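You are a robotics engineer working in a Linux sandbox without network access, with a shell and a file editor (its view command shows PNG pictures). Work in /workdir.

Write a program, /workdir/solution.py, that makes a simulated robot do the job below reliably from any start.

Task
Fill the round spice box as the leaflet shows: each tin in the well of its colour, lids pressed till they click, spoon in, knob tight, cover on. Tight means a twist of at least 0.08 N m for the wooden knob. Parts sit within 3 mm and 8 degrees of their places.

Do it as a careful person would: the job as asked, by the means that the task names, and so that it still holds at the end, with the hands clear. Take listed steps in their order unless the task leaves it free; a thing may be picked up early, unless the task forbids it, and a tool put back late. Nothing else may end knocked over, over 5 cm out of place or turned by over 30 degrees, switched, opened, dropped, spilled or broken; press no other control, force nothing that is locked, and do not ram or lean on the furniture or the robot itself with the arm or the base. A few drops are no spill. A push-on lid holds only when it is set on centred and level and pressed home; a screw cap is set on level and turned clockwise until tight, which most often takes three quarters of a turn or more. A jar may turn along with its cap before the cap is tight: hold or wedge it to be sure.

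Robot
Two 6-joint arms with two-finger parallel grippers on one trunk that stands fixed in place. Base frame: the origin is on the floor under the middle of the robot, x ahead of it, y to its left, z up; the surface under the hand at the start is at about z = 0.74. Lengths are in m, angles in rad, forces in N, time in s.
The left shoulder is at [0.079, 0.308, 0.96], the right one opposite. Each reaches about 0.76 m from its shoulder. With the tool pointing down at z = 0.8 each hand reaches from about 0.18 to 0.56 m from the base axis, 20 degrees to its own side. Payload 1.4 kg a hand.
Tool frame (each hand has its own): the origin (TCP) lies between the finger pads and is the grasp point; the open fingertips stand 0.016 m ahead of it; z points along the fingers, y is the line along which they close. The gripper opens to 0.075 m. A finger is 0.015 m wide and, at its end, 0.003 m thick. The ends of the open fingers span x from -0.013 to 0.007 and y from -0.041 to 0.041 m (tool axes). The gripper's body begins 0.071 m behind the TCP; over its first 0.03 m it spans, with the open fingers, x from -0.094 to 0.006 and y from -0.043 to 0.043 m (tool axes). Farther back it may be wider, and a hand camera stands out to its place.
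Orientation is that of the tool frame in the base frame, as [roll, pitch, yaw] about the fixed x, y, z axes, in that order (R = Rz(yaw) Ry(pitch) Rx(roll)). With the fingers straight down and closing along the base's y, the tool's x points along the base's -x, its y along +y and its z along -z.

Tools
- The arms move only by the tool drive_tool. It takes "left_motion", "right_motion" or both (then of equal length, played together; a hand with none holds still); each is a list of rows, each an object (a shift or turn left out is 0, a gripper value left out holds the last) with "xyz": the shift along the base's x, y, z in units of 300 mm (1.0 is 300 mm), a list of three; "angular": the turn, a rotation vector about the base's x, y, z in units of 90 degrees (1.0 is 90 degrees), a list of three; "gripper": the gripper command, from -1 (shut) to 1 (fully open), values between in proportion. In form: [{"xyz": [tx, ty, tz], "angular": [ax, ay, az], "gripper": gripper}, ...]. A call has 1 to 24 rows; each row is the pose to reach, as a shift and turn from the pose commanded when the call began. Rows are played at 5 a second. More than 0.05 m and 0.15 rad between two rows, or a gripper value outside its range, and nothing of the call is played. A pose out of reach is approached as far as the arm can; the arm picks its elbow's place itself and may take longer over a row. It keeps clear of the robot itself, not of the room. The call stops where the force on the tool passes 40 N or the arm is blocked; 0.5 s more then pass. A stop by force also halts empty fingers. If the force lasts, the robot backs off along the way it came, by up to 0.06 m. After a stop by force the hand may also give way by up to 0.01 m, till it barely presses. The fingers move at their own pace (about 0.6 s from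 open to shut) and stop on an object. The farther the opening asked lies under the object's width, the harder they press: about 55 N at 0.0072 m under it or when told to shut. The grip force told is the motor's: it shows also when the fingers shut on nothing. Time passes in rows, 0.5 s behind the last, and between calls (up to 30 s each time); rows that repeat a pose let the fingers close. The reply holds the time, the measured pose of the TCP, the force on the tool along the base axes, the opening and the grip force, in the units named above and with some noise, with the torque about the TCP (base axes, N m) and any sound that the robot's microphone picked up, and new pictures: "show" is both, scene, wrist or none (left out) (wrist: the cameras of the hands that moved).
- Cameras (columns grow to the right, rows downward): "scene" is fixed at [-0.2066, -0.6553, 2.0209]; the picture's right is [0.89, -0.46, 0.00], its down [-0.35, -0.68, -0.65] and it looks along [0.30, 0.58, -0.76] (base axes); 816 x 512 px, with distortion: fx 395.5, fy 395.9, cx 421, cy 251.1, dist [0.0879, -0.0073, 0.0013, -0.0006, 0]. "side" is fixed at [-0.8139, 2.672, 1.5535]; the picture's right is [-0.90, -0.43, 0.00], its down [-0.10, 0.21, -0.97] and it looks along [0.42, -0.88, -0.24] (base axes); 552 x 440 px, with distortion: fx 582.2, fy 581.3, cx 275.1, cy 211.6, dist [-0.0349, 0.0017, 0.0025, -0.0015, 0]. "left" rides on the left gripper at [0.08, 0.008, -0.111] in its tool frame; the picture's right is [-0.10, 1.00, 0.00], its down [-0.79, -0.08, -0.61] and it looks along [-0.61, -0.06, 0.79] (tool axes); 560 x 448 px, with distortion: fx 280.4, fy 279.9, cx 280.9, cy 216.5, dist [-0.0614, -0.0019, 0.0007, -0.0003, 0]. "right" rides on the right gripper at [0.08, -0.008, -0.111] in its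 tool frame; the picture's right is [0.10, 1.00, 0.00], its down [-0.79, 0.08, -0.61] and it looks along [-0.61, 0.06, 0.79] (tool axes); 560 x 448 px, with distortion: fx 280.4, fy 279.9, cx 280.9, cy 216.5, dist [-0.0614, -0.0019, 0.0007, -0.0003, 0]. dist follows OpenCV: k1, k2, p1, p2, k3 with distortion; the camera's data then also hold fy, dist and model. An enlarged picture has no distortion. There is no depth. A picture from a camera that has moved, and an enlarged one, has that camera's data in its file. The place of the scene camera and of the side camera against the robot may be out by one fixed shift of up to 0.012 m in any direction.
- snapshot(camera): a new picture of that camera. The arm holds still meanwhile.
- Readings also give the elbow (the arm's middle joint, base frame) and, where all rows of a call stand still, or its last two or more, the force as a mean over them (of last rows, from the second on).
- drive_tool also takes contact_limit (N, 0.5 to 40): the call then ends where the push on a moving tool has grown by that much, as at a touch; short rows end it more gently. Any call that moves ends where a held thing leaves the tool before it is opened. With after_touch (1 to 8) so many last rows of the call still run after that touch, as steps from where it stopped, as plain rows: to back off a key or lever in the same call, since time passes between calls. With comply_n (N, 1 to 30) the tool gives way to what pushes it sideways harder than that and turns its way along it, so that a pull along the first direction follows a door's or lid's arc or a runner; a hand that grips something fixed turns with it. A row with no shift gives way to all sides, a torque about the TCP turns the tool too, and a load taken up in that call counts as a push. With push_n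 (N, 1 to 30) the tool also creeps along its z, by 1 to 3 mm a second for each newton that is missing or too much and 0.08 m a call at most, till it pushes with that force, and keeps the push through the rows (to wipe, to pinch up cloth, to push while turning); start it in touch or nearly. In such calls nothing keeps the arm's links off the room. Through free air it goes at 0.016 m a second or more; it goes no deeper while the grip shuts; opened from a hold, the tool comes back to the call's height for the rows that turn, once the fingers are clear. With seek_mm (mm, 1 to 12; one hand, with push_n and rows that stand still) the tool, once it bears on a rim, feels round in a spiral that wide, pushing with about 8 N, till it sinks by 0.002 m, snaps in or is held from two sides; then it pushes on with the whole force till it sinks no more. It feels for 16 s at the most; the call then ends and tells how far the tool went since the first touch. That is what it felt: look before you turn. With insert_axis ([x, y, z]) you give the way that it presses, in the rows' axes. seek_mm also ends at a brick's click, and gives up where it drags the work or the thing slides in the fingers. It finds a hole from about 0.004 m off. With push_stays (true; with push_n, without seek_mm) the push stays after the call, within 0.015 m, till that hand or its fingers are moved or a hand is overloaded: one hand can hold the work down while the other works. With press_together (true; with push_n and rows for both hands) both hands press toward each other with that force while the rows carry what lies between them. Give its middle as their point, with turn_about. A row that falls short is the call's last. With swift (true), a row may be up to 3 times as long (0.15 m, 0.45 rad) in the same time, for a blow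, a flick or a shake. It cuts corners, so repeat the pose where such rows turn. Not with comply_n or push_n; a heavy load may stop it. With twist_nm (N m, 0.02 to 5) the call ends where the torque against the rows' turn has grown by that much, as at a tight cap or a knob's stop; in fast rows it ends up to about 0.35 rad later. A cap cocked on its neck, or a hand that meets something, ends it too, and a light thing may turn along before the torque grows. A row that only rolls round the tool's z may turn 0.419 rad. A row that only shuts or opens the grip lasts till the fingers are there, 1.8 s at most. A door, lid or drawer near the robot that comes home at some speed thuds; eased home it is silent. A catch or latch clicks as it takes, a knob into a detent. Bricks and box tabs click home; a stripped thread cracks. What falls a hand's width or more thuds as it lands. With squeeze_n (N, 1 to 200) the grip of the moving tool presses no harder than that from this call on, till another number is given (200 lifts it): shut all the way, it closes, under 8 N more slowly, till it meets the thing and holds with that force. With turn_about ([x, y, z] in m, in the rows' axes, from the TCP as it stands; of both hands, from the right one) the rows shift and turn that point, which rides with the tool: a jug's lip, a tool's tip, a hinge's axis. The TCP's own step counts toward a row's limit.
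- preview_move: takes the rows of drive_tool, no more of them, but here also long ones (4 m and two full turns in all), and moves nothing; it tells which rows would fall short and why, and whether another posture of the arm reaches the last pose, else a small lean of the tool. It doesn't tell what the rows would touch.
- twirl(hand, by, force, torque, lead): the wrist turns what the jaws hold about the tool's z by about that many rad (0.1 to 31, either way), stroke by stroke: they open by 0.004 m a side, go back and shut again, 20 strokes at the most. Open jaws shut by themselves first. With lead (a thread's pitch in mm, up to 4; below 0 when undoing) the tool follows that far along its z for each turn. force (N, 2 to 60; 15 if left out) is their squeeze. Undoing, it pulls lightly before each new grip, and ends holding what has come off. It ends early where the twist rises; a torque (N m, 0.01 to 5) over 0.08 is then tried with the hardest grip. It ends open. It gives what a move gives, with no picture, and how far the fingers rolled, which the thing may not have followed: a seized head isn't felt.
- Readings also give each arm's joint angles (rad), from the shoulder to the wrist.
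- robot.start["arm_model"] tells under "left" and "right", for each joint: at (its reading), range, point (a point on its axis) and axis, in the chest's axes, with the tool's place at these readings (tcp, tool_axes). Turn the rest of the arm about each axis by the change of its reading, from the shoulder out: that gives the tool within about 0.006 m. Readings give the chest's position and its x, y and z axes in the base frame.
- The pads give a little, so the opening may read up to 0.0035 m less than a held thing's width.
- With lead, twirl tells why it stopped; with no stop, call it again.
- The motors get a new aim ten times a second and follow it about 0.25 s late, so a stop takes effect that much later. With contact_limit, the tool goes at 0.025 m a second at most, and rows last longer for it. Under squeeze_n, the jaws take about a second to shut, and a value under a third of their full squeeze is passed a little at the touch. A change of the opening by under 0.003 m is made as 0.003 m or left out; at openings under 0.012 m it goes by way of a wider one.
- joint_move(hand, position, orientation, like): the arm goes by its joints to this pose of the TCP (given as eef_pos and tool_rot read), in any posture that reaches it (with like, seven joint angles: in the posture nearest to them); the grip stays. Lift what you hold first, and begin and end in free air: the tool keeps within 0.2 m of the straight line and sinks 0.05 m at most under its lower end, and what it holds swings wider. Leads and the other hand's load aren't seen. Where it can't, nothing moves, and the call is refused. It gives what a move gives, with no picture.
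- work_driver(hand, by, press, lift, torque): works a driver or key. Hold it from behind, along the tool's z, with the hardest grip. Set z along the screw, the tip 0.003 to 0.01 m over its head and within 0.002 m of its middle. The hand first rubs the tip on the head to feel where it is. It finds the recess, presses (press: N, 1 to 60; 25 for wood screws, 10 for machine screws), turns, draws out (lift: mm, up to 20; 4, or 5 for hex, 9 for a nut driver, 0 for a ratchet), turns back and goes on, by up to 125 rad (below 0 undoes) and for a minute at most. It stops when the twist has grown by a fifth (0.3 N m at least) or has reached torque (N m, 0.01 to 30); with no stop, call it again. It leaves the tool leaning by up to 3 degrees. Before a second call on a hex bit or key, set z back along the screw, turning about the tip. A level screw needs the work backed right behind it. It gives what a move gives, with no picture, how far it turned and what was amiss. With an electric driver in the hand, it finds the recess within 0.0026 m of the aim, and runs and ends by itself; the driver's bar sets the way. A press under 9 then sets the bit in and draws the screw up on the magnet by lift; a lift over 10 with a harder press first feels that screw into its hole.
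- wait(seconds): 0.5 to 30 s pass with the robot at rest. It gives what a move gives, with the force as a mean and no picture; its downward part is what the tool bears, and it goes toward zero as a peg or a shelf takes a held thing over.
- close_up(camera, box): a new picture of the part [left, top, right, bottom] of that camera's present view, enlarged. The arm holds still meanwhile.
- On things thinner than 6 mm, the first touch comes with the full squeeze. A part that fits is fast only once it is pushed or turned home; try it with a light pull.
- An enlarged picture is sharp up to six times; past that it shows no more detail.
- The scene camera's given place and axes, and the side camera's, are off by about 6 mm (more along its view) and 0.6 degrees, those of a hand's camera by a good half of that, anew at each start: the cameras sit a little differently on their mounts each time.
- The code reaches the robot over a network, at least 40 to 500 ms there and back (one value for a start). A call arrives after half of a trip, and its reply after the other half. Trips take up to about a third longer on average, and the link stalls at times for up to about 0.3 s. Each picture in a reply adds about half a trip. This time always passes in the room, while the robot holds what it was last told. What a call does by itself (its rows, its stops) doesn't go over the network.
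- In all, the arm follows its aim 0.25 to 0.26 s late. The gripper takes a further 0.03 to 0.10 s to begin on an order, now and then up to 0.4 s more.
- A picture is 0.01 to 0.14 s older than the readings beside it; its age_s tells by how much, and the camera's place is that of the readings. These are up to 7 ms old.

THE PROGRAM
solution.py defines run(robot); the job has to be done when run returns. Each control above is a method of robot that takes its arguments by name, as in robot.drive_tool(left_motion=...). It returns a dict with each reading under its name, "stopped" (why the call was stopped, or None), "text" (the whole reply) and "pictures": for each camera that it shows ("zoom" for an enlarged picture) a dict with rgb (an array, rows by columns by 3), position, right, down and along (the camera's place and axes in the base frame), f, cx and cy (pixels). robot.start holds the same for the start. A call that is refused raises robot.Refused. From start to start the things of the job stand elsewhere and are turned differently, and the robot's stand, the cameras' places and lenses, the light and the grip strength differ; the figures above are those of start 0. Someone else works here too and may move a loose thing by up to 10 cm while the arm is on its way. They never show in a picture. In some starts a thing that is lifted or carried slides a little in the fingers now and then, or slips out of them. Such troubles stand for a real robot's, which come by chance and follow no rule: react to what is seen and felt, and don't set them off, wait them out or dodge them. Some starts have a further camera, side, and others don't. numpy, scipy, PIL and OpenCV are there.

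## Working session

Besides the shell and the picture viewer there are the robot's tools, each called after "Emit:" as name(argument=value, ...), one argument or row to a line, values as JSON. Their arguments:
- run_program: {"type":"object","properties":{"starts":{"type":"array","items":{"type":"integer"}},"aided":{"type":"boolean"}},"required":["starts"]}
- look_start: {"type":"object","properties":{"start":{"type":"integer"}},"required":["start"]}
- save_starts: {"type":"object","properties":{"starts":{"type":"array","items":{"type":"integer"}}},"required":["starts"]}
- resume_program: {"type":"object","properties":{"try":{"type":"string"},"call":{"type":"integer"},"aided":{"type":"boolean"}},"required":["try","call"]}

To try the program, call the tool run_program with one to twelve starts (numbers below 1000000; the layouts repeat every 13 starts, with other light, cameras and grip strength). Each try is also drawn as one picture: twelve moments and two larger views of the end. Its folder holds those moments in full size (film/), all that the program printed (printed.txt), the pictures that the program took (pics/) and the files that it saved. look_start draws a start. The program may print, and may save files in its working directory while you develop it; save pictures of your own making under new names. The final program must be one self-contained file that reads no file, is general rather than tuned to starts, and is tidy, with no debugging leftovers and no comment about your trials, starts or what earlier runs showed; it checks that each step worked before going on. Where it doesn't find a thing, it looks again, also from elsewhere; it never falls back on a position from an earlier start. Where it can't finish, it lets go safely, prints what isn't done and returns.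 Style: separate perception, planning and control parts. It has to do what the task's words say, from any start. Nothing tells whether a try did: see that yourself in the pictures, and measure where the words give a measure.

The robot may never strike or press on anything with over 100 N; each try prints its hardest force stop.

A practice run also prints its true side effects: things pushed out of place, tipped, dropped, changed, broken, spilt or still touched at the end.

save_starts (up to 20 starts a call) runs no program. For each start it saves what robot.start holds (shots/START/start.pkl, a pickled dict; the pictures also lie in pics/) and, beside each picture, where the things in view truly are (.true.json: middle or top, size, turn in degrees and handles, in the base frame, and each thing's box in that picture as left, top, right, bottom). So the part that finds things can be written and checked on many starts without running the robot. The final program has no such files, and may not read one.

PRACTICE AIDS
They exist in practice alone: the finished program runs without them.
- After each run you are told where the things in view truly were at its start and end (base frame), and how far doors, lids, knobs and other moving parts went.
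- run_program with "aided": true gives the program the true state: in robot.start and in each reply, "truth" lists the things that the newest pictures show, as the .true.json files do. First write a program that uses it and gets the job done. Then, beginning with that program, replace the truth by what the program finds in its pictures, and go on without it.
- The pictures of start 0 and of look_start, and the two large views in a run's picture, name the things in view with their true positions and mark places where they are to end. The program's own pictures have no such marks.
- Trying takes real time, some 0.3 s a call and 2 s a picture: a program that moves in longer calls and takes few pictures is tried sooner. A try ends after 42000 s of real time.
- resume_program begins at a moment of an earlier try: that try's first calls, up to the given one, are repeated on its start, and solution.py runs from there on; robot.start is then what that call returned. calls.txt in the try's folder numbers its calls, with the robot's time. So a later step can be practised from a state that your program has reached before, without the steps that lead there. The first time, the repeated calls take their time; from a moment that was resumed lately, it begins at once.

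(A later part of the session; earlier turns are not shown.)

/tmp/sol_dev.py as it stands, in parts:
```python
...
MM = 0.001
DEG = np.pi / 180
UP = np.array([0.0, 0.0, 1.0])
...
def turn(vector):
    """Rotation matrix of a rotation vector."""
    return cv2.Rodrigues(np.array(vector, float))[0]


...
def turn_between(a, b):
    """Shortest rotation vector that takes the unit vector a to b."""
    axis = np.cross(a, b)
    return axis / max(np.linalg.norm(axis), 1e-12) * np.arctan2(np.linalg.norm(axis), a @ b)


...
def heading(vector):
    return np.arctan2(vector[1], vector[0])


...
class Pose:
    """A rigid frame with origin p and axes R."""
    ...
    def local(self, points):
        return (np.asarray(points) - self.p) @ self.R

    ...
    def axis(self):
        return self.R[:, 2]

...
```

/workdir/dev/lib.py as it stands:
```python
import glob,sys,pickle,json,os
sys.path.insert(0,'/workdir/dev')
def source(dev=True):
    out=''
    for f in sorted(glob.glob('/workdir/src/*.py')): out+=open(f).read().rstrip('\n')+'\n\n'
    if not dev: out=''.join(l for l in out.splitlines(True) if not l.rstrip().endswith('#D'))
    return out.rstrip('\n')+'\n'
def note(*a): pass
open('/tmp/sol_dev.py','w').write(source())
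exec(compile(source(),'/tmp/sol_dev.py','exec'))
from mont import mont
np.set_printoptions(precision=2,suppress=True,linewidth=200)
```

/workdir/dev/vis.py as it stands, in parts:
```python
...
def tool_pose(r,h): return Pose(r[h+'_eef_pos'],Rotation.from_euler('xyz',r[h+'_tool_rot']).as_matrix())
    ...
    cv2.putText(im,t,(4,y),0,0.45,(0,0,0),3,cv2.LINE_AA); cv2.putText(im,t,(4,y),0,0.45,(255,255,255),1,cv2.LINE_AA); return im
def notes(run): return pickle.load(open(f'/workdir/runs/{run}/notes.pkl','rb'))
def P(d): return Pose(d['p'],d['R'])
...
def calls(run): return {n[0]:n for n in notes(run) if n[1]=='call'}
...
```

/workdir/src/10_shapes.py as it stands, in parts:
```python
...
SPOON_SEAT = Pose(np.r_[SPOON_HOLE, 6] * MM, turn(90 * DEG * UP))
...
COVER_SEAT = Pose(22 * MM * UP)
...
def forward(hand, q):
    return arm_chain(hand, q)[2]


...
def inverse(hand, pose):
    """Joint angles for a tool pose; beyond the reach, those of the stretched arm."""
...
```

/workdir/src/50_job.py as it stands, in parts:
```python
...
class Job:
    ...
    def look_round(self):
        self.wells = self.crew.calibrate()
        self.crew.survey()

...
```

Emit:
run_program(
  starts=[125,113,104,105,106,107,108,109,110,111,115,116],
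)

```text
start 125: the program ran to its end; ended at 1061 s after 379 calls; force stops 0; side effects: none; picture: runs/028_start125/film.png
truly, at the start (base frame, m): round spice box middle [0.499, 0.009, 0.755], turned -88.0 degrees; turmeric tin middle [0.508, 0.417, 0.765], turned -90.0 degrees; chili tin middle [0.43, 0.417, 0.765], turned -90.0 degrees; salt tin middle [0.625, 0.527, 0.761], turned -13.0 degrees; mint tin middle [0.342, -0.044, 0.761], turned 168.0 degrees; cumin tin middle [0.585, 0.393, 0.765], turned -15.0 degrees; mustard tin middle [0.508, 0.335, 0.765], turned -90.0 degrees; coriander tin middle [0.548, 0.533, 0.761], turned -172.0 degrees; spice spoon middle [0.491, -0.374, 0.777], turned -91.0 degrees; glazed box cover middle [0.532, -0.239, 0.779], turned -91.0 degrees; clear lid middle [0.78, 0.317, 0.751], turned 0.0 degrees; clear lid middle [0.698, 0.299, 0.751], turned 47.0 degrees; clear lid middle [0.359, 0.488, 0.753], turned 155.0 degrees; clear lid middle [0.319, 0.078, 0.751], turned -36.0 degrees; clear lid middle [0.415, 0.26, 0.755], turned -62.0 degrees; clear lid middle [0.489, -0.504, 0.751], turned -117.0 degrees
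truly, at the end (base frame, m): round spice box middle [0.499, 0.01, 0.755], turned -88.0 degrees; turmeric tin middle [0.499, 0.01, 0.767], turned -138.0 degrees; chili tin middle [0.501, -0.048, 0.767], turned 151.0 degrees; salt tin middle [0.55, -0.018, 0.767], turned -80.0 degrees; mint tin middle [0.549, 0.04, 0.767], turned -151.0 degrees; cumin tin middle [0.497, 0.067, 0.767], turned -75.0 degrees; mustard tin middle [0.448, 0.037, 0.767], turned -89.0 degrees; coriander tin middle [0.45, -0.022, 0.767], turned 128.0 degrees; spice spoon middle [0.491, -0.374, 0.777], turned -91.0 degrees; glazed box cover middle [0.532, -0.239, 0.779], turned -91.0 degrees; clear lid middle [0.78, 0.317, 0.751], turned 0.0 degrees; clear lid middle [0.497, 0.067, 0.794], turned 15.0 degrees; clear lid middle [0.501, -0.048, 0.794], turned 76.0 degrees; clear lid middle [0.499, 0.01, 0.794], turned -25.0 degrees; clear lid middle [0.549, 0.04, 0.794], turned -78.0 degrees; clear lid middle [0.448, 0.037, 0.794], turned -60.0 degrees
Trouble: no clear way for the left arm.
Trouble: a lid is out of reach.
Trouble: a lid is out of reach.
Trouble: a lid is out of reach.
Trouble: a lid is out of reach.
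Trouble: a lid is out of reach.
Trouble: a lid is out of reach.
Trouble: a lid is out of reach.
Trouble: a lid is out of reach.
Trouble: a lid is out of reach.
Trouble: a lid is out of reach.
Not done: the lid of well 5, the spoon, the knob, the cover.
calls 379 real s 1442 cpu 141

start 113: the program ran to its end; ended at 1816 s after 811 calls; force stops 0; side effects: none; picture: runs/028_start113/film.png
truly, at the start (base frame, m): round spice box middle [0.482, 0.093, 0.755], turned -93.0 degrees; turmeric tin middle [0.508, 0.467, 0.765], turned -90.0 degrees; chili tin middle [0.654, 0.575, 0.761], turned -132.0 degrees; salt tin middle [0.58, 0.414, 0.765], turned -113.0 degrees; mint tin middle [0.421, 0.471, 0.765], turned -8.0 degrees; cumin tin middle [0.736, 0.34, 0.761], turned -4.0 degrees; mustard tin middle [0.508, 0.385, 0.765], turned -90.0 degrees; coriander tin middle [0.6, 0.284, 0.765], turned 27.0 degrees; spice spoon middle [0.489, -0.33, 0.777], turned -90.0 degrees; glazed box cover middle [0.483, -0.156, 0.779], turned 170.0 degrees; clear lid middle [0.393, 0.315, 0.755], turned -18.0 degrees; clear lid middle [0.509, 0.295, 0.755], turned 116.0 degrees; clear lid middle [0.504, 0.58, 0.751], turned 12.0 degrees; clear lid middle [0.352, 0.385, 0.755], turned -90.0 degrees; clear lid middle [0.33, 0.224, 0.751], turned -76.0 degrees; clear lid middle [0.305, -0.233, 0.759], turned 24.0 degrees
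truly, at the end (base frame, m): round spice box middle [0.482, 0.093, 0.755], turned -93.0 degrees; turmeric tin middle [0.482, 0.093, 0.767], turned -131.0 degrees; chili tin middle [0.479, 0.035, 0.767], turned 86.0 degrees; salt tin middle [0.53, 0.061, 0.767], turned -174.0 degrees; mint tin middle [0.534, 0.119, 0.767], turned -52.0 degrees; cumin tin middle [0.485, 0.151, 0.767], turned -66.0 degrees; mustard tin middle [0.433, 0.124, 0.767], turned -104.0 degrees; coriander tin middle [0.43, 0.066, 0.767], turned -3.0 degrees; spice spoon middle [0.405, 0.111, 0.79], turned -109.0 degrees; glazed box cover middle [0.483, -0.156, 0.779], turned 170.0 degrees; clear lid middle [0.485, 0.151, 0.794], turned -39.0 degrees; clear lid middle [0.53, 0.061, 0.794], turned 92.0 degrees; clear lid middle [0.43, 0.066, 0.794], turned -48.0 degrees; clear lid middle [0.479, 0.035, 0.794], turned -142.0 degrees; clear lid middle [0.534, 0.119, 0.794], turned -89.0 degrees; clear lid middle [0.433, 0.124, 0.794], turned 60.0 degrees
Trouble: the spoon does not sit in its place.
Trouble: the spoon is not where it was.
Trouble: the spoon is not to be seen.
Trouble: the spoon is not to be seen.
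Trouble: the spoon is not to be seen.
Trouble: the spoon is not to be seen.
Trouble: the spoon is not to be seen.
Trouble: the spoon is not to be seen.
Not done: the spoon, the knob, the cover.
calls 811 real s 2196 cpu 381

start 104: the program ran to its end; ended at 674 s after 221 calls; force stops 0; side effects: none; picture: runs/028_start104/film.png
truly, at the start (base frame, m): round spice box middle [0.454, -0.008, 0.755], turned -90.0 degrees; turmeric tin middle [0.458, 0.417, 0.765], turned -90.0 degrees; chili tin middle [0.293, 0.616, 0.761], turned -34.0 degrees; salt tin middle [0.438, 0.545, 0.761], turned 90.0 degrees; mint tin middle [0.264, -0.065, 0.761], turned -48.0 degrees; cumin tin middle [0.636, 0.578, 0.761], turned 43.0 degrees; mustard tin middle [0.458, 0.335, 0.765], turned -90.0 degrees; coriander tin middle [0.63, 0.299, 0.761], turned 61.0 degrees; spice spoon middle [0.439, -0.38, 0.777], turned -90.0 degrees; glazed box cover middle [0.479, -0.245, 0.779], turned -90.0 degrees; clear lid middle [0.557, 0.422, 0.755], turned -6.0 degrees; clear lid middle [0.381, 0.143, 0.751], turned 83.0 degrees; clear lid middle [0.381, 0.252, 0.755], turned 54.0 degrees; clear lid middle [0.539, 0.273, 0.755], turned 6.0 degrees; clear lid middle [0.286, 0.241, 0.755], turned -2.0 degrees; clear lid middle [0.37, -0.533, 0.751], turned 69.0 degrees
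truly, at the end (base frame, m): round spice box middle [0.455, -0.009, 0.755], turned -90.0 degrees; turmeric tin middle [0.455, -0.009, 0.767], turned -152.0 degrees; chili tin middle [0.454, -0.067, 0.767], turned 165.0 degrees; salt tin middle [0.504, -0.038, 0.767], turned 11.0 degrees; mint tin middle [0.504, 0.021, 0.767], turned 4.0 degrees; cumin tin middle [0.454, 0.049, 0.767], turned -49.0 degrees; mustard tin middle [0.404, 0.021, 0.767], turned -113.0 degrees; coriander tin middle [0.63, 0.299, 0.761], turned 61.0 degrees; spice spoon middle [0.439, -0.38, 0.777], turned -90.0 degrees; glazed box cover middle [0.479, -0.245, 0.779], turned -90.0 degrees; clear lid middle [0.557, 0.422, 0.755], turned -6.0 degrees; clear lid middle [0.381, 0.143, 0.751], turned 83.0 degrees; clear lid middle [0.381, 0.252, 0.755], turned 54.0 degrees; clear lid middle [0.539, 0.273, 0.755], turned 6.0 degrees; clear lid middle [0.286, 0.241, 0.755], turned -2.0 degrees; clear lid middle [0.37, -0.533, 0.751], turned 69.0 degrees
Trouble: the coriander or its seat is out of reach.
Trouble: the coriander or its seat is out of reach.
Trouble: the coriander or its seat is out of reach.
Trouble: the coriander or its seat is out of reach.
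Trouble: the coriander or its seat is out of reach.
Trouble: the coriander or its seat is out of reach.
Trouble: the coriander or its seat is out of reach.
Trouble: the coriander or its seat is out of reach.
Not done: the tin of well 5, the lid of well 1, the lid of well 2, the lid of well 7, the lid of well 3, the lid of well 6, the lid of well 4, the lid of well 5, the spoon, the knob, the cover.
calls 221 real s 1053 cpu 124

start 105: the program ran to its end; ended at 1467 s after 551 calls; force stops 0; side effects: none; picture: runs/028_start105/film.png
truly, at the start (base frame, m): round spice box middle [0.391, -0.058, 0.755], turned -95.0 degrees; turmeric tin middle [0.408, 0.367, 0.765], turned -90.0 degrees; chili tin middle [0.564, 0.211, 0.761], turned 37.0 degrees; salt tin middle [0.31, 0.52, 0.761], turned -6.0 degrees; mint tin middle [0.565, 0.317, 0.761], turned 80.0 degrees; cumin tin middle [0.486, 0.285, 0.765], turned -90.0 degrees; mustard tin middle [0.408, 0.285, 0.765], turned -90.0 degrees; coriander tin middle [0.336, 0.19, 0.765], turned -101.0 degrees; spice spoon middle [0.389, -0.43, 0.777], turned -90.0 degrees; glazed box cover middle [0.429, -0.295, 0.779], turned -90.0 degrees; clear lid middle [0.327, 0.378, 0.755], turned -173.0 degrees; clear lid middle [0.181, 0.298, 0.753], turned 114.0 degrees; clear lid middle [0.238, 0.085, 0.751], turned 5.0 degrees; clear lid middle [0.558, 0.482, 0.751], turned 74.0 degrees; clear lid middle [0.24, 0.182, 0.755], turned 155.0 degrees; clear lid middle [0.26, -0.366, 0.759], turned 12.0 degrees
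truly, at the end (base frame, m): round spice box middle [0.391, -0.058, 0.755], turned -95.0 degrees; turmeric tin middle [0.39, -0.058, 0.767], turned -145.0 degrees; chili tin middle [0.385, -0.116, 0.767], turned -98.0 degrees; salt tin middle [0.438, -0.091, 0.767], turned -102.0 degrees; mint tin middle [0.443, -0.034, 0.767], turned 62.0 degrees; cumin tin middle [0.395, 0.0, 0.767], turned -145.0 degrees; mustard tin middle [0.343, -0.025, 0.767], turned -98.0 degrees; coriander tin middle [0.338, -0.083, 0.767], turned 124.0 degrees; spice spoon middle [0.316, -0.051, 0.775], turned -96.0 degrees; glazed box cover middle [0.39, -0.058, 0.793], turned -150.0 degrees; clear lid middle [0.385, -0.116, 0.794], turned 111.0 degrees; clear lid middle [0.395, 0.0, 0.794], turned 158.0 degrees; clear lid middle [0.39, -0.058, 0.794], turned -40.0 degrees; clear lid middle [0.338, -0.083, 0.794], turned 0.0 degrees; clear lid middle [0.443, -0.034, 0.794], turned 107.0 degrees; clear lid middle [0.438, -0.091, 0.794], turned 57.0 degrees
The spice box is filled and covered.
calls 551 real s 1959 cpu 236

start 106: the program ran to its end; ended at 1739 s after 653 calls; force stops 0; side effects: none; picture: runs/028_start106/film.png
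truly, at the start (base frame, m): round spice box middle [0.531, -0.094, 0.755], turned -113.0 degrees; turmeric tin middle [0.558, 0.317, 0.765], turned -90.0 degrees; chili tin middle [0.473, 0.249, 0.765], turned 98.0 degrees; salt tin middle [0.601, 0.397, 0.761], turned -24.0 degrees; mint tin middle [0.558, 0.153, 0.765], turned -90.0 degrees; cumin tin middle [0.434, 0.463, 0.761], turned 145.0 degrees; mustard tin middle [0.558, 0.235, 0.765], turned -90.0 degrees; coriander tin middle [0.638, 0.177, 0.765], turned 22.0 degrees; spice spoon middle [0.539, -0.48, 0.777], turned -90.0 degrees; glazed box cover middle [0.579, -0.345, 0.779], turned -90.0 degrees; clear lid middle [0.387, 0.335, 0.755], turned -67.0 degrees; clear lid middle [0.352, -0.124, 0.751], turned -84.0 degrees; clear lid middle [0.351, -0.015, 0.751], turned 26.0 degrees; clear lid middle [0.331, 0.199, 0.753], turned -167.0 degrees; clear lid middle [0.482, 0.158, 0.755], turned 109.0 degrees; clear lid middle [0.364, -0.337, 0.759], turned 130.0 degrees
truly, at the end (base frame, m): round spice box middle [0.531, -0.094, 0.755], turned -113.0 degrees; turmeric tin middle [0.531, -0.095, 0.767], turned -133.0 degrees; chili tin middle [0.508, -0.148, 0.767], turned 66.0 degrees; salt tin middle [0.566, -0.141, 0.767], turned -14.0 degrees; mint tin middle [0.588, -0.088, 0.767], turned -122.0 degrees; cumin tin middle [0.553, -0.041, 0.767], turned 63.0 degrees; mustard tin middle [0.495, -0.048, 0.767], turned -100.0 degrees; coriander tin middle [0.474, -0.102, 0.767], turned -20.0 degrees; spice spoon middle [0.427, -0.058, 0.745], turned 142.0 degrees; glazed box cover middle [0.531, -0.095, 0.793], turned -155.0 degrees; clear lid middle [0.474, -0.102, 0.794], turned -119.0 degrees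; clear lid middle [0.531, -0.095, 0.794], turned -84.0 degrees; clear lid middle [0.588, -0.088, 0.794], turned 4.0 degrees; clear lid middle [0.508, -0.148, 0.794], turned 151.0 degrees; clear lid middle [0.566, -0.141, 0.794], turned 76.0 degrees; clear lid middle [0.553, -0.041, 0.794], turned 167.0 degrees
Trouble: no room for the right hand with the spoon.
The spice box is filled and covered.
calls 653 real s 2140 cpu 183

start 107: the program ran to its end; ended at 1710 s after 609 calls; force stops 0; side effects: none; picture: runs/028_start107/film.png
truly, at the start (base frame, m): round spice box middle [0.448, -0.088, 0.755], turned -97.0 degrees; turmeric tin middle [0.458, 0.267, 0.765], turned -90.0 degrees; chili tin middle [0.649, 0.243, 0.761], turned 134.0 degrees; salt tin middle [0.522, 0.27, 0.765], turned -177.0 degrees; mint tin middle [0.382, 0.377, 0.761], turned 137.0 degrees; cumin tin middle [0.536, 0.185, 0.765], turned -90.0 degrees; mustard tin middle [0.458, 0.185, 0.765], turned -90.0 degrees; coriander tin middle [0.554, 0.109, 0.765], turned 9.0 degrees; spice spoon middle [0.443, -0.528, 0.777], turned -89.0 degrees; glazed box cover middle [0.481, -0.393, 0.779], turned -89.0 degrees; clear lid middle [0.382, 0.226, 0.755], turned -86.0 degrees; clear lid middle [0.229, 0.284, 0.751], turned -87.0 degrees; clear lid middle [0.511, 0.408, 0.751], turned -138.0 degrees; clear lid middle [0.258, -0.086, 0.751], turned -25.0 degrees; clear lid middle [0.257, 0.015, 0.751], turned -176.0 degrees; clear lid middle [0.259, -0.323, 0.759], turned -33.0 degrees
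truly, at the end (base frame, m): round spice box middle [0.448, -0.088, 0.755], turned -97.0 degrees; turmeric tin middle [0.447, -0.088, 0.767], turned -138.0 degrees; chili tin middle [0.44, -0.146, 0.767], turned 109.0 degrees; salt tin middle [0.493, -0.123, 0.767], turned 127.0 degrees; mint tin middle [0.501, -0.066, 0.767], turned 109.0 degrees; cumin tin middle [0.454, -0.031, 0.767], turned -149.0 degrees; mustard tin middle [0.401, -0.053, 0.767], turned -77.0 degrees; coriander tin middle [0.394, -0.111, 0.767], turned -8.0 degrees; spice spoon middle [0.373, -0.079, 0.775], turned -98.0 degrees; glazed box cover middle [0.447, -0.089, 0.793], turned -161.0 degrees; clear lid middle [0.454, -0.031, 0.794], turned -111.0 degrees; clear lid middle [0.44, -0.146, 0.794], turned -166.0 degrees; clear lid middle [0.394, -0.111, 0.794], turned 165.0 degrees; clear lid middle [0.447, -0.088, 0.794], turned -33.0 degrees; clear lid middle [0.501, -0.066, 0.794], turned 147.0 degrees; clear lid middle [0.493, -0.123, 0.794], turned -57.0 degrees
Trouble: the lid is not where it was.
The spice box is filled and covered.
calls 609 real s 2082 cpu 183

start 108: the program did not end by itself; ended at 61 s after 30 calls; force stops 0; side effects: none; picture: runs/028_start108/film.png
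truly, at the start (base frame, m): round spice box middle [0.435, 0.022, 0.755], turned -87.0 degrees; turmeric tin middle [0.455, 0.409, 0.765], turned -87.0 degrees; chili tin middle [0.447, 0.248, 0.765], turned 167.0 degrees; salt tin middle [0.373, 0.335, 0.765], turned -103.0 degrees; mint tin middle [0.551, 0.265, 0.765], turned -96.0 degrees; cumin tin middle [0.537, 0.331, 0.765], turned -87.0 degrees; mustard tin middle [0.459, 0.327, 0.765], turned -87.0 degrees; coriander tin middle [0.407, 0.56, 0.761], turned 117.0 degrees; spice spoon middle [0.432, -0.364, 0.777], turned -91.0 degrees; glazed box cover middle [0.474, -0.229, 0.779], turned -91.0 degrees; clear lid middle [0.63, 0.46, 0.751], turned 1.0 degrees; clear lid middle [0.271, -0.015, 0.751], turned 24.0 degrees; clear lid middle [0.543, 0.4, 0.755], turned -73.0 degrees; clear lid middle [0.232, 0.323, 0.753], turned 29.0 degrees; clear lid middle [0.281, 0.094, 0.751], turned 75.0 degrees; clear lid middle [0.265, -0.16, 0.759], turned 179.0 degrees
truly, at the end (base frame, m): round spice box middle [0.435, 0.022, 0.755], turned -87.0 degrees; turmeric tin middle [0.455, 0.409, 0.765], turned -87.0 degrees; chili tin middle [0.447, 0.248, 0.765], turned 167.0 degrees; salt tin middle [0.373, 0.335, 0.765], turned -103.0 degrees; mint tin middle [0.551, 0.265, 0.765], turned -96.0 degrees; cumin tin middle [0.537, 0.331, 0.765], turned -87.0 degrees; mustard tin middle [0.459, 0.327, 0.765], turned -87.0 degrees; coriander tin middle [0.407, 0.56, 0.761], turned 117.0 degrees; spice spoon middle [0.432, -0.364, 0.777], turned -91.0 degrees; glazed box cover middle [0.474, -0.229, 0.779], turned -91.0 degrees; clear lid middle [0.63, 0.46, 0.751], turned 1.0 degrees; clear lid middle [0.271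, -0.015, 0.751], turned 24.0 degrees; clear lid middle [0.543, 0.4, 0.755], turned -73.0 degrees; clear lid middle [0.232, 0.323, 0.753], turned 29.0 degrees; clear lid middle [0.281, 0.094, 0.751], turned 75.0 degrees; clear lid middle [0.265, -0.16, 0.759], turned 179.0 degrees

start 109: the program ran to its end; ended at 1328 s after 531 calls; force stops 0; side effects: none; picture: runs/028_start109/film.png
truly, at the start (base frame, m): round spice box middle [0.465, 0.037, 0.755], turned -113.0 degrees; turmeric tin middle [0.455, 0.4, 0.765], turned -88.0 degrees; chili tin middle [0.377, 0.396, 0.765], turned -88.0 degrees; salt tin middle [0.498, 0.509, 0.761], turned 126.0 degrees; mint tin middle [0.386, 0.225, 0.765], turned -2.0 degrees; cumin tin middle [0.537, 0.321, 0.765], turned -88.0 degrees; mustard tin middle [0.459, 0.318, 0.765], turned -88.0 degrees; coriander tin middle [0.235, 0.182, 0.761], turned -67.0 degrees; spice spoon middle [0.429, -0.36, 0.777], turned -86.0 degrees; glazed box cover middle [0.46, -0.223, 0.779], turned -86.0 degrees; clear lid middle [0.588, 0.474, 0.753], turned 11.0 degrees; clear lid middle [0.412, 0.565, 0.751], turned -142.0 degrees; clear lid middle [0.3, 0.529, 0.751], turned 143.0 degrees; clear lid middle [0.303, 0.311, 0.755], turned -88.0 degrees; clear lid middle [0.473, 0.237, 0.755], turned -34.0 degrees; clear lid middle [0.261, 0.053, 0.751], turned -148.0 degrees
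truly, at the end (base frame, m): round spice box middle [0.465, 0.037, 0.755], turned -113.0 degrees; turmeric tin middle [0.464, 0.037, 0.767], turned -142.0 degrees; chili tin middle [0.442, -0.016, 0.767], turned -70.0 degrees; salt tin middle [0.499, -0.009, 0.767], turned 24.0 degrees; mint tin middle [0.522, 0.046, 0.767], turned -21.0 degrees; cumin tin middle [0.486, 0.091, 0.767], turned -170.0 degrees; mustard tin middle [0.43, 0.084, 0.767], turned -110.0 degrees; coriander tin middle [0.406, 0.03, 0.767], turned -85.0 degrees; spice spoon middle [0.395, 0.066, 0.775], turned -113.0 degrees; glazed box cover middle [0.464, 0.037, 0.793], turned -163.0 degrees; clear lid middle [0.486, 0.091, 0.794], turned -36.0 degrees; clear lid middle [0.43, 0.084, 0.794], turned 144.0 degrees; clear lid middle [0.442, -0.016, 0.794], turned 51.0 degrees; clear lid middle [0.499, -0.009, 0.794], turned -51.0 degrees; clear lid middle [0.464, 0.037, 0.794], turned -55.0 degrees; clear lid middle [0.522, 0.046, 0.794], turned -108.0 degrees
The spice box is filled and covered.
calls 531 real s 1793 cpu 158

start 110: the program ran to its end; ended at 1443 s after 539 calls; force stops 0; side effects: none; picture: runs/028_start110/film.png
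truly, at the start (base frame, m): round spice box middle [0.449, -0.032, 0.755], turned -87.0 degrees; turmeric tin middle [0.458, 0.317, 0.765], turned -90.0 degrees; chili tin middle [0.224, 0.165, 0.761], turned -82.0 degrees; salt tin middle [0.555, 0.271, 0.765], turned -140.0 degrees; mint tin middle [0.252, -0.099, 0.761], turned -31.0 degrees; cumin tin middle [0.558, 0.475, 0.761], turned -137.0 degrees; mustard tin middle [0.458, 0.235, 0.765], turned -90.0 degrees; coriander tin middle [0.536, 0.153, 0.765], turned -90.0 degrees; spice spoon middle [0.424, -0.494, 0.777], turned -87.0 degrees; glazed box cover middle [0.456, -0.357, 0.779], turned -87.0 degrees; clear lid middle [0.38, 0.235, 0.755], turned -90.0 degrees; clear lid middle [0.345, 0.156, 0.755], turned -169.0 degrees; clear lid middle [0.411, 0.388, 0.753], turned 110.0 degrees; clear lid middle [0.302, 0.235, 0.755], turned -90.0 degrees; clear lid middle [0.294, 0.048, 0.751], turned 45.0 degrees; clear lid middle [0.289, -0.412, 0.759], turned 0.0 degrees
truly, at the end (base frame, m): round spice box middle [0.449, -0.032, 0.755], turned -87.0 degrees; turmeric tin middle [0.448, -0.032, 0.767], turned -128.0 degrees; chili tin middle [0.451, -0.09, 0.767], turned -72.0 degrees; salt tin middle [0.5, -0.058, 0.767], turned 171.0 degrees; mint tin middle [0.497, -0.001, 0.767], turned -69.0 degrees; cumin tin middle [0.445, 0.026, 0.767], turned 156.0 degrees; mustard tin middle [0.396, -0.005, 0.767], turned -79.0 degrees; coriander tin middle [0.4, -0.064, 0.767], turned 43.0 degrees; spice spoon middle [0.373, -0.035, 0.775], turned -87.0 degrees; glazed box cover middle [0.45, -0.032, 0.793], turned -132.0 degrees; clear lid middle [0.445, 0.026, 0.794], turned -117.0 degrees; clear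 lid middle [0.5, -0.058, 0.794], turned 164.0 degrees; clear lid middle [0.4, -0.064, 0.794], turned 41.0 degrees; clear lid middle [0.451, -0.09, 0.794], turned -120.0 degrees; clear lid middle [0.448, -0.032, 0.794], turned 22.0 degrees; clear lid middle [0.396, -0.005, 0.794], turned 70.0 degrees
Trouble: the right arm stopped: out of reach.
The spice box is filled and covered.
calls 539 real s 1857 cpu 166

start 111: the program did not end by itself; ended at 68 s after 32 calls; force stops 0; side effects: none; picture: runs/028_start111/film.png
truly, at the start (base frame, m): round spice box middle [0.519, 0.055, 0.755], turned -81.0 degrees; turmeric tin middle [0.508, 0.417, 0.765], turned -90.0 degrees; chili tin middle [0.486, 0.51, 0.761], turned 102.0 degrees; salt tin middle [0.435, 0.429, 0.765], turned -132.0 degrees; mint tin middle [0.337, 0.118, 0.761], turned -152.0 degrees; cumin tin middle [0.594, 0.319, 0.765], turned -161.0 degrees; mustard tin middle [0.508, 0.335, 0.765], turned -90.0 degrees; coriander tin middle [0.731, 0.327, 0.761], turned 152.0 degrees; spice spoon middle [0.479, -0.368, 0.777], turned -89.0 degrees; glazed box cover middle [0.517, -0.232, 0.779], turned -89.0 degrees; clear lid middle [0.371, 0.529, 0.751], turned -24.0 degrees; clear lid middle [0.43, 0.253, 0.755], turned -90.0 degrees; clear lid middle [0.352, 0.417, 0.755], turned -90.0 degrees; clear lid middle [0.506, 0.232, 0.755], turned -81.0 degrees; clear lid middle [0.358, 0.289, 0.755], turned -176.0 degrees; clear lid middle [0.288, -0.023, 0.751], turned -37.0 degrees
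truly, at the end (base frame, m): round spice box middle [0.519, 0.055, 0.755], turned -81.0 degrees; turmeric tin middle [0.508, 0.417, 0.765], turned -90.0 degrees; chili tin middle [0.486, 0.51, 0.761], turned 102.0 degrees; salt tin middle [0.435, 0.429, 0.765], turned -132.0 degrees; mint tin middle [0.337, 0.118, 0.761], turned -152.0 degrees; cumin tin middle [0.594, 0.319, 0.765], turned -161.0 degrees; mustard tin middle [0.508, 0.335, 0.765], turned -90.0 degrees; coriander tin middle [0.731, 0.327, 0.761], turned 152.0 degrees; spice spoon middle [0.479, -0.368, 0.777], turned -89.0 degrees; glazed box cover middle [0.517, -0.232, 0.779], turned -89.0 degrees; clear lid middle [0.371, 0.529, 0.751], turned -24.0 degrees; clear lid middle [0.43, 0.253, 0.755], turned -90.0 degrees; clear lid middle [0.352, 0.417, 0.755], turned -90.0 degrees; clear lid middle [0.506, 0.232, 0.755], turned -81.0 degrees; clear lid middle [0.358, 0.289, 0.755], turned -176.0 degrees; clear lid middle [0.288, -0.023, 0.751], turned -37.0 degrees

start 115: the program ran to its end; ended at 1467 s after 579 calls; force stops 0; side effects: none; picture: runs/028_start115/film.png
truly, at the start (base frame, m): round spice box middle [0.457, -0.053, 0.755], turned -81.0 degrees; turmeric tin middle [0.458, 0.367, 0.765], turned -90.0 degrees; chili tin middle [0.378, 0.461, 0.761], turned -118.0 degrees; salt tin middle [0.497, 0.445, 0.761], turned 9.0 degrees; mint tin middle [0.701, 0.247, 0.761], turned -121.0 degrees; cumin tin middle [0.536, 0.285, 0.765], turned -90.0 degrees; mustard tin middle [0.458, 0.285, 0.765], turned -90.0 degrees; coriander tin middle [0.378, 0.364, 0.765], turned -161.0 degrees; spice spoon middle [0.414, -0.43, 0.777], turned -94.0 degrees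; glazed box cover middle [0.463, -0.298, 0.779], turned -94.0 degrees; clear lid middle [0.383, 0.26, 0.755], turned 3.0 degrees; clear lid middle [0.452, 0.183, 0.755], turned -22.0 degrees; clear lid middle [0.232, 0.386, 0.753], turned -132.0 degrees; clear lid middle [0.342, 0.183, 0.755], turned -99.0 degrees; clear lid middle [0.295, 0.075, 0.751], turned -41.0 degrees; clear lid middle [0.349, -0.436, 0.759], turned 172.0 degrees
truly, at the end (base frame, m): round spice box middle [0.456, -0.054, 0.755], turned -81.0 degrees; turmeric tin middle [0.456, -0.054, 0.767], turned -139.0 degrees; chili tin middle [0.466, -0.111, 0.767], turned 122.0 degrees; salt tin middle [0.511, -0.074, 0.767], turned -51.0 degrees; mint tin middle [0.501, -0.018, 0.767], turned -121.0 degrees; cumin tin middle [0.446, 0.003, 0.767], turned -140.0 degrees; mustard tin middle [0.401, -0.034, 0.767], turned -78.0 degrees; coriander tin middle [0.411, -0.09, 0.767], turned 118.0 degrees; spice spoon middle [0.381, -0.066, 0.775], turned -81.0 degrees; glazed box cover middle [0.456, -0.053, 0.793], turned -175.0 degrees; clear lid middle [0.446, 0.003, 0.794], turned -25.0 degrees; clear lid middle [0.501, -0.018, 0.794], turned -49.0 degrees; clear lid middle [0.411, -0.09, 0.794], turned -112.0 degrees; clear lid middle [0.511, -0.074, 0.794], turned -130.0 degrees; clear lid middle [0.456, -0.054, 0.794], turned -69.0 degrees; clear lid middle [0.401, -0.034, 0.794], turned -126.0 degrees
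Trouble: the knob is not where it was.
The spice box is filled and covered.
calls 579 real s 1926 cpu 177

start 116: the program did not end by itself; ended at 71 s after 34 calls; force stops 0; side effects: none; picture: runs/028_start116/film.png
truly, at the start (base frame, m): round spice box middle [0.415, -0.099, 0.755], turned -84.0 degrees; turmeric tin middle [0.408, 0.317, 0.765], turned -90.0 degrees; chili tin middle [0.33, 0.317, 0.765], turned -90.0 degrees; salt tin middle [0.486, 0.24, 0.765], turned -74.0 degrees; mint tin middle [0.62, 0.424, 0.761], turned -161.0 degrees; cumin tin middle [0.425, 0.438, 0.761], turned 14.0 degrees; mustard tin middle [0.408, 0.235, 0.765], turned -90.0 degrees; coriander tin middle [0.368, 0.158, 0.765], turned 61.0 degrees; spice spoon middle [0.388, -0.461, 0.777], turned -90.0 degrees; glazed box cover middle [0.427, -0.326, 0.779], turned -90.0 degrees; clear lid middle [0.324, 0.478, 0.751], turned -134.0 degrees; clear lid middle [0.309, 0.047, 0.751], turned 0.0 degrees; clear lid middle [0.239, 0.223, 0.755], turned 80.0 degrees; clear lid middle [0.221, 0.031, 0.751], turned -61.0 degrees; clear lid middle [0.323, 0.234, 0.755], turned -171.0 degrees; clear lid middle [0.331, -0.504, 0.756], turned 112.0 degrees
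truly, at the end (base frame, m): round spice box middle [0.415, -0.099, 0.755], turned -84.0 degrees; turmeric tin middle [0.408, 0.317, 0.765], turned -90.0 degrees; chili tin middle [0.33, 0.317, 0.765], turned -90.0 degrees; salt tin middle [0.486, 0.24, 0.765], turned -74.0 degrees; mint tin middle [0.62, 0.424, 0.761], turned -161.0 degrees; cumin tin middle [0.425, 0.438, 0.761], turned 14.0 degrees; mustard tin middle [0.408, 0.235, 0.765], turned -90.0 degrees; coriander tin middle [0.368, 0.158, 0.765], turned 61.0 degrees; spice spoon middle [0.388, -0.461, 0.777], turned -90.0 degrees; glazed box cover middle [0.427, -0.326, 0.779], turned -90.0 degrees; clear lid middle [0.324, 0.478, 0.751], turned -134.0 degrees; clear lid middle [0.309, 0.047, 0.751], turned 0.0 degrees; clear lid middle [0.221, 0.031, 0.751], turned -61.0 degrees; clear lid middle [0.323, 0.234, 0.755], turned -171.0 degrees; clear lid middle [0.331, -0.504, 0.756], turned 112.0 degrees; clear lid middle [0.318, -0.601, 0.751], turned 51.0 degrees
```

```bash
cd /workdir; dmesg 2>/dev/null | grep -i -E "oom|killed" | tail -8 | cut -c1-260; ls runs/028_start108; tail -3 runs/028_start108/calls.txt | cut -c1-200; cat runs/028_start108/printed.txt; free -m; nproc; ls -l --time-style=full-iso runs/028_*/calls.txt | cut -c30-
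```

```text
calls.txt
film
film.png
pics
printed.txt
solution.py
28 54.7 s drive_tool
29 54.8 s close_up
30 60.9 s drive_tool
               total        used        free      shared  buff/cache   available
Mem:            3984         351        3630          13         232        3633
Swap:              0           0           0
2
9 1970-01-01 00:00:00.000000000 +0000 runs/028_start104/calls.txt
4 1970-01-01 00:00:00.000000000 +0000 runs/028_start105/calls.txt
5 1970-01-01 00:00:00.000000000 +0000 runs/028_start106/calls.txt
9 1970-01-01 00:00:00.000000000 +0000 runs/028_start107/calls.txt
2 1970-01-01 00:00:00.000000000 +0000 runs/028_start108/calls.txt
7 1970-01-01 00:00:00.000000000 +0000 runs/028_start109/calls.txt
0 1970-01-01 00:00:00.000000000 +0000 runs/028_start110/calls.txt
2 1970-01-01 00:00:00.000000000 +0000 runs/028_start111/calls.txt
4 1970-01-01 00:00:00.000000000 +0000 runs/028_start113/calls.txt
2 1970-01-01 00:00:00.000000000 +0000 runs/028_start115/calls.txt
2 1970-01-01 00:00:00.000000000 +0000 runs/028_start116/calls.txt
0 1970-01-01 00:00:00.000000000 +0000 runs/028_start125/calls.txt
```

```bash
cd /workdir && python dev/log.py 028_start113 0 9999 | grep -A50 "plan spoon" | cut -c1-170 | grep -v discover | head -50
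```

```text
394 plan spoon [ 504.4 -319.2  744.1] right 22 None
399 inspect spoon holder m 0.90 n 85 d [-4.4  4.1 -1. ] lean [1.8 0.1]
399 inspect spoon m 0.68 n 67 d [-0.4 -0.1 -0. ] lean [2.8 1.5]
400 correct right [-1.4  0.7 -0.4  0.1  0.2 -0.1]
401 gripped right w 3.4 pinch at [ 2.1 -2.2 50.2] q [ -6.  49.  76.  60. -25. -98.]
404 held spoon m 0.75 n 53 d [-1.5 -0.8  0. ] lean [-0.8 -0.6]
404 base box m 0.73 n 1877 d [-1.4  0.8 -0.8] lean [-0. -0.]
404 base box m 0.74 n 1910 d [-0.  0. -0.] lean [0. 0.]
406 held spoon m 0.78 n 57 d [ 0.1 -0.5 -0.4] lean [ 0.2 -0.3]
406 base box m 0.73 n 1802 d [ 1.2  1.4 -0.1] lean [ 0.1 -0.1]
406 base box m 0.73 n 1798 d [-0. -0.  0.] lean [ 0.1 -0.1]
406 correct right [ 2.4  0.7  0.   0.5 -0.4 -0.1]
407 jog [ 0.    0.    0.   -0.22  0.   -1.32] -> [ 0.06 -0.1   0.06 -0.27  0.06 -1.62]
408 held spoon m 0.76 n 56 d [-0.   0.1  0.3] lean [ 0.2 -1.1]
408 base box m 0.72 n 1785 d [0.7 1.3 1. ] lean [ 0.3 -0.3]
408 base box m 0.72 n 1779 d [ 0. -0.  0.] lean [ 0.3 -0.3]
408 correct right [ 0.5  0.7  0.   0.7  0.3 -1.6]
409 dipped [-2.   1.5 20.9]
414 base box m 0.71 n 1984 d [0.2 0.6 0.9] lean [ 0.4 -0.4]
414 base box m 0.71 n 1987 d [-0. -0.  0.] lean [ 0.4 -0.4]
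414 seated spoon m 0.71 n 90 d [ 0.3  6.6 17.6] lean [ 3.  -3.9]
414 trouble the spoon does not sit in its place
416 plan spoon [409.8 114.5 765.5] left 8 None
420 inspect spoon m 0.54 n 72 d [ 3.2 18.8 -9.1] lean [ 2.8 -3.2]
421 trouble the spoon is not where it was
485 trouble the spoon is not to be seen
546 trouble the spoon is not to be seen
609 trouble the spoon is not to be seen
677 trouble the spoon is not to be seen
739 trouble the spoon is not to be seen
808 trouble the spoon is not to be seen
```

```bash
cd /workdir && cat dev/pics.py; python dev/pics.py 3 028_start106:467:held 028_start106:473:seated 028_start113:408:held 028_start113:414:seated 028_start113:420:inspect 028_start106:456:inspect; python dev/log.py 028_start106 467 473 follow,call | cut -c1-220;  python dev/log.py 028_start113 408 414 follow,call | cut -c1-220
```

```text
import sys; sys.path.insert(0,'/workdir/dev')
from vis import *
def draw(run,call,tag,k=1.0,which=-1,dotted=True):
    n=[n for n in notes(run) if n[0]==call and n[1]==tag][which]; v=view(run,n[2]); im=bgr(v,0.7,k)
    if tag=='discover':
        if n[6]: dots(im,v,*outline(v,SH[n[6]['shape']],P(n[6]),(),8/k),k)
        return label(im,f'{call} {n[3]} {n[4]:.2f}')
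    if tag=='look': return label(im,f'{call}')
    if tag=='knob': return label(im,f'{call}')
    sh=SH[n[3]['shape']]
    if dotted: dots(im,v,*outline(v,sh,P(n[4]),[TH(t) for t in n[5]+n[6]] if tag=='base' else (),10/k),k)
    return label(im,f"{run[4:]} {call} {tag} m{n[4]['match']:.2f} n{n[4]['count']}")
if __name__=='__main__':
    ims=[]
    for a in sys.argv[2:]:
        r,c,t,*w=a.split(':'); ims.append(draw(r,int(c),t,which=int(w[0]) if w else -1))
    mont(ims,int(sys.argv[1]),'v/a.png')
467 close_up t None ['2.18 times; it has an f, cx and cy of its own']
468 drive_tool t 1258.7 []
468 follow r [-0.02 -0.2   0.19  0.42 -0.05 -0.09] [0 1 0 0 0 0] [-1.8 -1.3  1. ]
469 drive_tool t 1261.0 []
469 follow r [ 0.03 -1.96 -0.73  2.75  0.24  0.15] [-1 -1  1 -1 -1  1] [-2.5 -2.  18.9]
470 drive_tool t 1262.4 []
471 drive_tool t 1264.0 []
472 drive_tool t 1266.4 []
472 follow r [-0.11  0.09  0.34 -0.05  0.07 -0.02] [ 0 -1 -1  1  0  0] [-0.7 -1.8 -2.1]
473 close_up t None ['2.54 times; it has an f, cx and cy of its own']
408 close_up t None ['1.71 times; it has an f, cx and cy of its own']
409 drive_tool t 926.5 []
409 follow r [-0.01 -0.42 -0.04  0.14 -0.03 -0.06] [0 1 0 0 0 0] [0.5 0.4 3.9]
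410 drive_tool t 928.4 []
410 follow r [-0.06 -1.23 -2.44  3.63 -0.3   0.43] [-1  1  1 -1 -1  1] [-0.6  0.2 20.8]
411 drive_tool t 930.4 []
412 drive_tool t 932.1 []
413 drive_tool t 934.2 []
413 follow r [-0.11 -0.01  0.43 -0.32 -0.02  0.09] [ 0 -1 -1  1  0  0] [ 0.3 -1.  -1.8]
414 close_up t None ['1.95 times; it has an f, cx and cy of its own']
```

View /workdir/v/a.png

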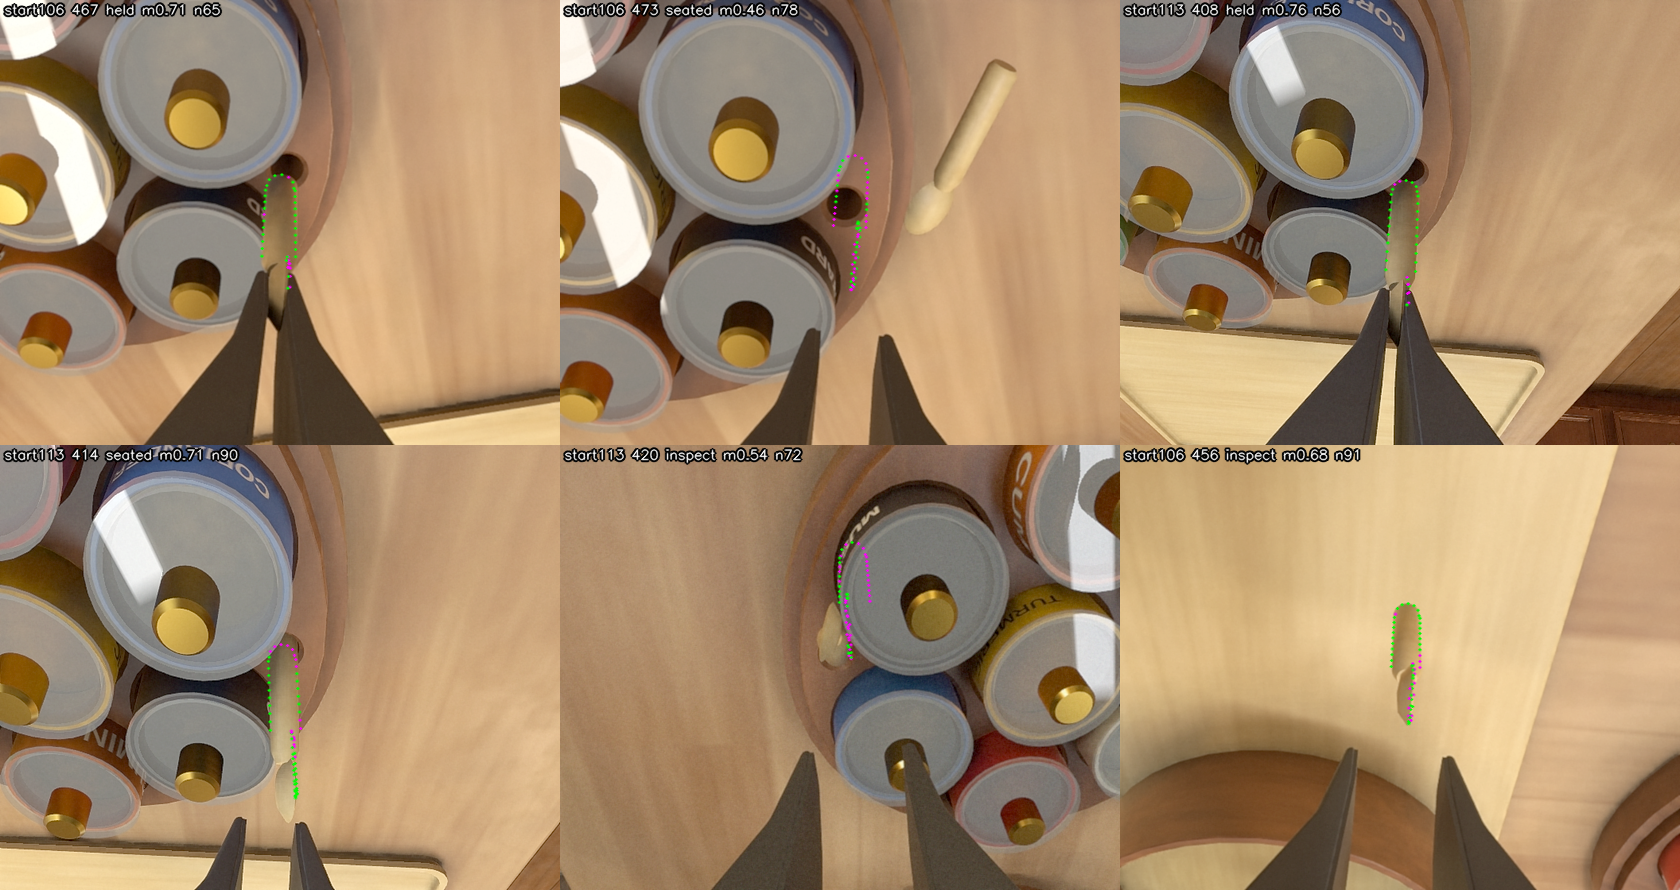

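```bash
cd /workdir && cat > dev/spoons.py <<'E'
import sys; sys.path.insert(0,'/workdir/dev')
from vis import *
np.set_printoptions(precision=1,suppress=True,linewidth=200)
kind=sys.argv[2] if sys.argv[2:] else 'spoon'; SEAT={'spoon':SPOON_SEAT,'cover':COVER_SEAT}[kind]
for run in sorted(os.listdir('/workdir/runs')):
    if run<sys.argv[1] or not os.path.exists(f'/workdir/runs/{run}/notes.pkl'): continue
    N=notes(run); C=calls(run); held=None
    for i,n in enumerate(N):
        if n[1]=='held': held=n
        if n[1]=='gripped': g=n
        if n[1]=='base': base=n
        if n[1]=='calibrate': offs=n[5]
        if n[1]=='dipped' and held[3]['shape']==kind:
            h=g[2]; tool=Pose(*held[2]['tool']); ih=tool.inverse()@P(held[4]); seat=P(base[4])@SEAT
            ih0=P(g[4]).inverse()@P(g[5])
            fr=Pose(seat.p,turn((heading(tool.R[:,1])-np.pi/2)*UP)); fr=Pose(seat.p,turn(turn_between(UP,seat.axis))@fr.R)
            def at(c):
                t=forward(h,inverse(h,tool_pose(C[c][4],h))+offs[h][0])@ih; return fr.local(t.p)/MM,(t.axis@fr.R)[:2]/DEG
            s=next((m for m in N[i:] if m[1]=='seated'),None)
            print(run[2:].replace('start',''),'tilt %2.0f'%(180-tool.lean/DEG),'ih-d',(ih.p-ih0.p)/MM,'pre',fr.local(held[4]['p'])/MM,'dip',at(n[0])[0],'in',*at(n[0]+1),'m %.2f'%s[4]['match'] if s else '')
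E
python dev/spoons.py 025
```

```text
5_16 tilt  3 ih-d [1.5 1.  0.9] pre [ 3.2 -2.1 30. ] dip [-0.3  1.7 20.4] in [ 0.6  0.1 -1.2] [-0.2 -0. ] m 0.68
5_18 tilt 14 ih-d [-0.6 -0.6 -0.1] pre [ 2.9 -1.1 29.7] dip [-1.   0.3 17.6] in [-1.5 -0.2 -1.7] [0.5 0.2] m 0.74
5_19 tilt  8 ih-d [-0.7  1.1 -0.7] pre [ 1. -1. 27.] dip [-0.5  1.  18. ] in [-0.3 -0.1 -0.8] [ 0.3 -0.1] m 0.75
5_20 tilt 14 ih-d [-1.  -0.4 -1.1] pre [ 0.5 -2.6 31.3] dip [-0.5  0.9 21.1] in [ 0.2 -0.   1.5] [-0.1 -0.1] m 0.74
5_24 tilt  2 ih-d [1.2 0.2 0.4] pre [ 1.9 -3.1 30.8] dip [-0.1  0.5 19. ] in [ 0.3 -0.2 -1. ] [-0.1 -0.1] m 0.84
6_13 tilt  7 ih-d [-0.7 -0.9  0. ] pre [ 1.5 -1.4 27.5] dip [-0.6  1.2 20.2] in [ 1.5 -0.8  0.9] [-0.   0.1] m 0.78
6_14 tilt  8 ih-d [0.6 0.4 0.7] pre [ 1.1 -0.7 27.6] dip [-2.6  1.9 19.5] in [-2.1  1.5 18.3] [0.9 0.5] m 0.61
6_25 tilt  1 ih-d [ 0.5  0.  -0.4] pre [ 1.9 -2.9 30.2] dip [-0.8  1.  20. ] in [-0.2 -0.2 -0.1] [0.2 0.2] m 0.75
6_36 tilt  2 ih-d [-0.9 -0.4 -1.1] pre [ 2.8 -2.9 31.5] dip [-1.2  1.  18.7] in [-0.7 -0.4  1.4] [0.6 0.1] m 0.61
7_114 tilt  1 ih-d [0.2 0.3 0.3] pre [ 2.8 -2.5 30.2] dip [-0.1  1.6 20.7] in [ 1.7  0.2 -0.1] [-0.2 -0.3] m 0.74
8_105 tilt  1 ih-d [-0.4  0.1  0.5] pre [ 2.4 -1.7 29.9] dip [-1.1  1.1 21.7] in [ 0.7 -1.6  0.9] [-0.2  0.1] m 0.83
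8_106 tilt  7 ih-d [-1.3  0.6 -0.2] pre [ 2.6 -1.6 29.6] dip [-3.8  2.9 18.1] in [-2.9  1.7 17.9] [0.2 0.1] m 0.46
8_107 tilt  8 ih-d [-0.8  0.4  0.2] pre [ 2.9 -1.8 29.9] dip [-0.5  0.  17.6] in [ 1.5 -0.2  0.2] [0.1 0. ] m 0.63
8_109 tilt  8 ih-d [-2.3 -0.1 -1. ] pre [ 5.  -1.8 34.4] dip [-0.3  0.4 13.6] in [-0.7  0.4 -1.4] [ 0.1 -0.3] m 0.72
8_110 tilt  9 ih-d [-0.5 -0.6  0.1] pre [ 1.1 -2.2 29.2] dip [-1.1  0.4 20.8] in [ 0.2 -0.  -1. ] [-0.2  0.1] m 0.64
8_113 tilt 23 ih-d [ 1.1  0.3 -0.4] pre [ 1.3 -1.3 31.4] dip [-2.   1.6 20.9] in [ 0.5  0.8 19.8] [-0.2 -0.3] m 0.71
8_115 tilt  7 ih-d [-0.4 -0.5 -0.7] pre [ 1.5 -3.1 30.3] dip [-0.1  0.6 19.3] in [ 0.4  0.1 -0.1] [ 0.  -0.1] m 0.66
```

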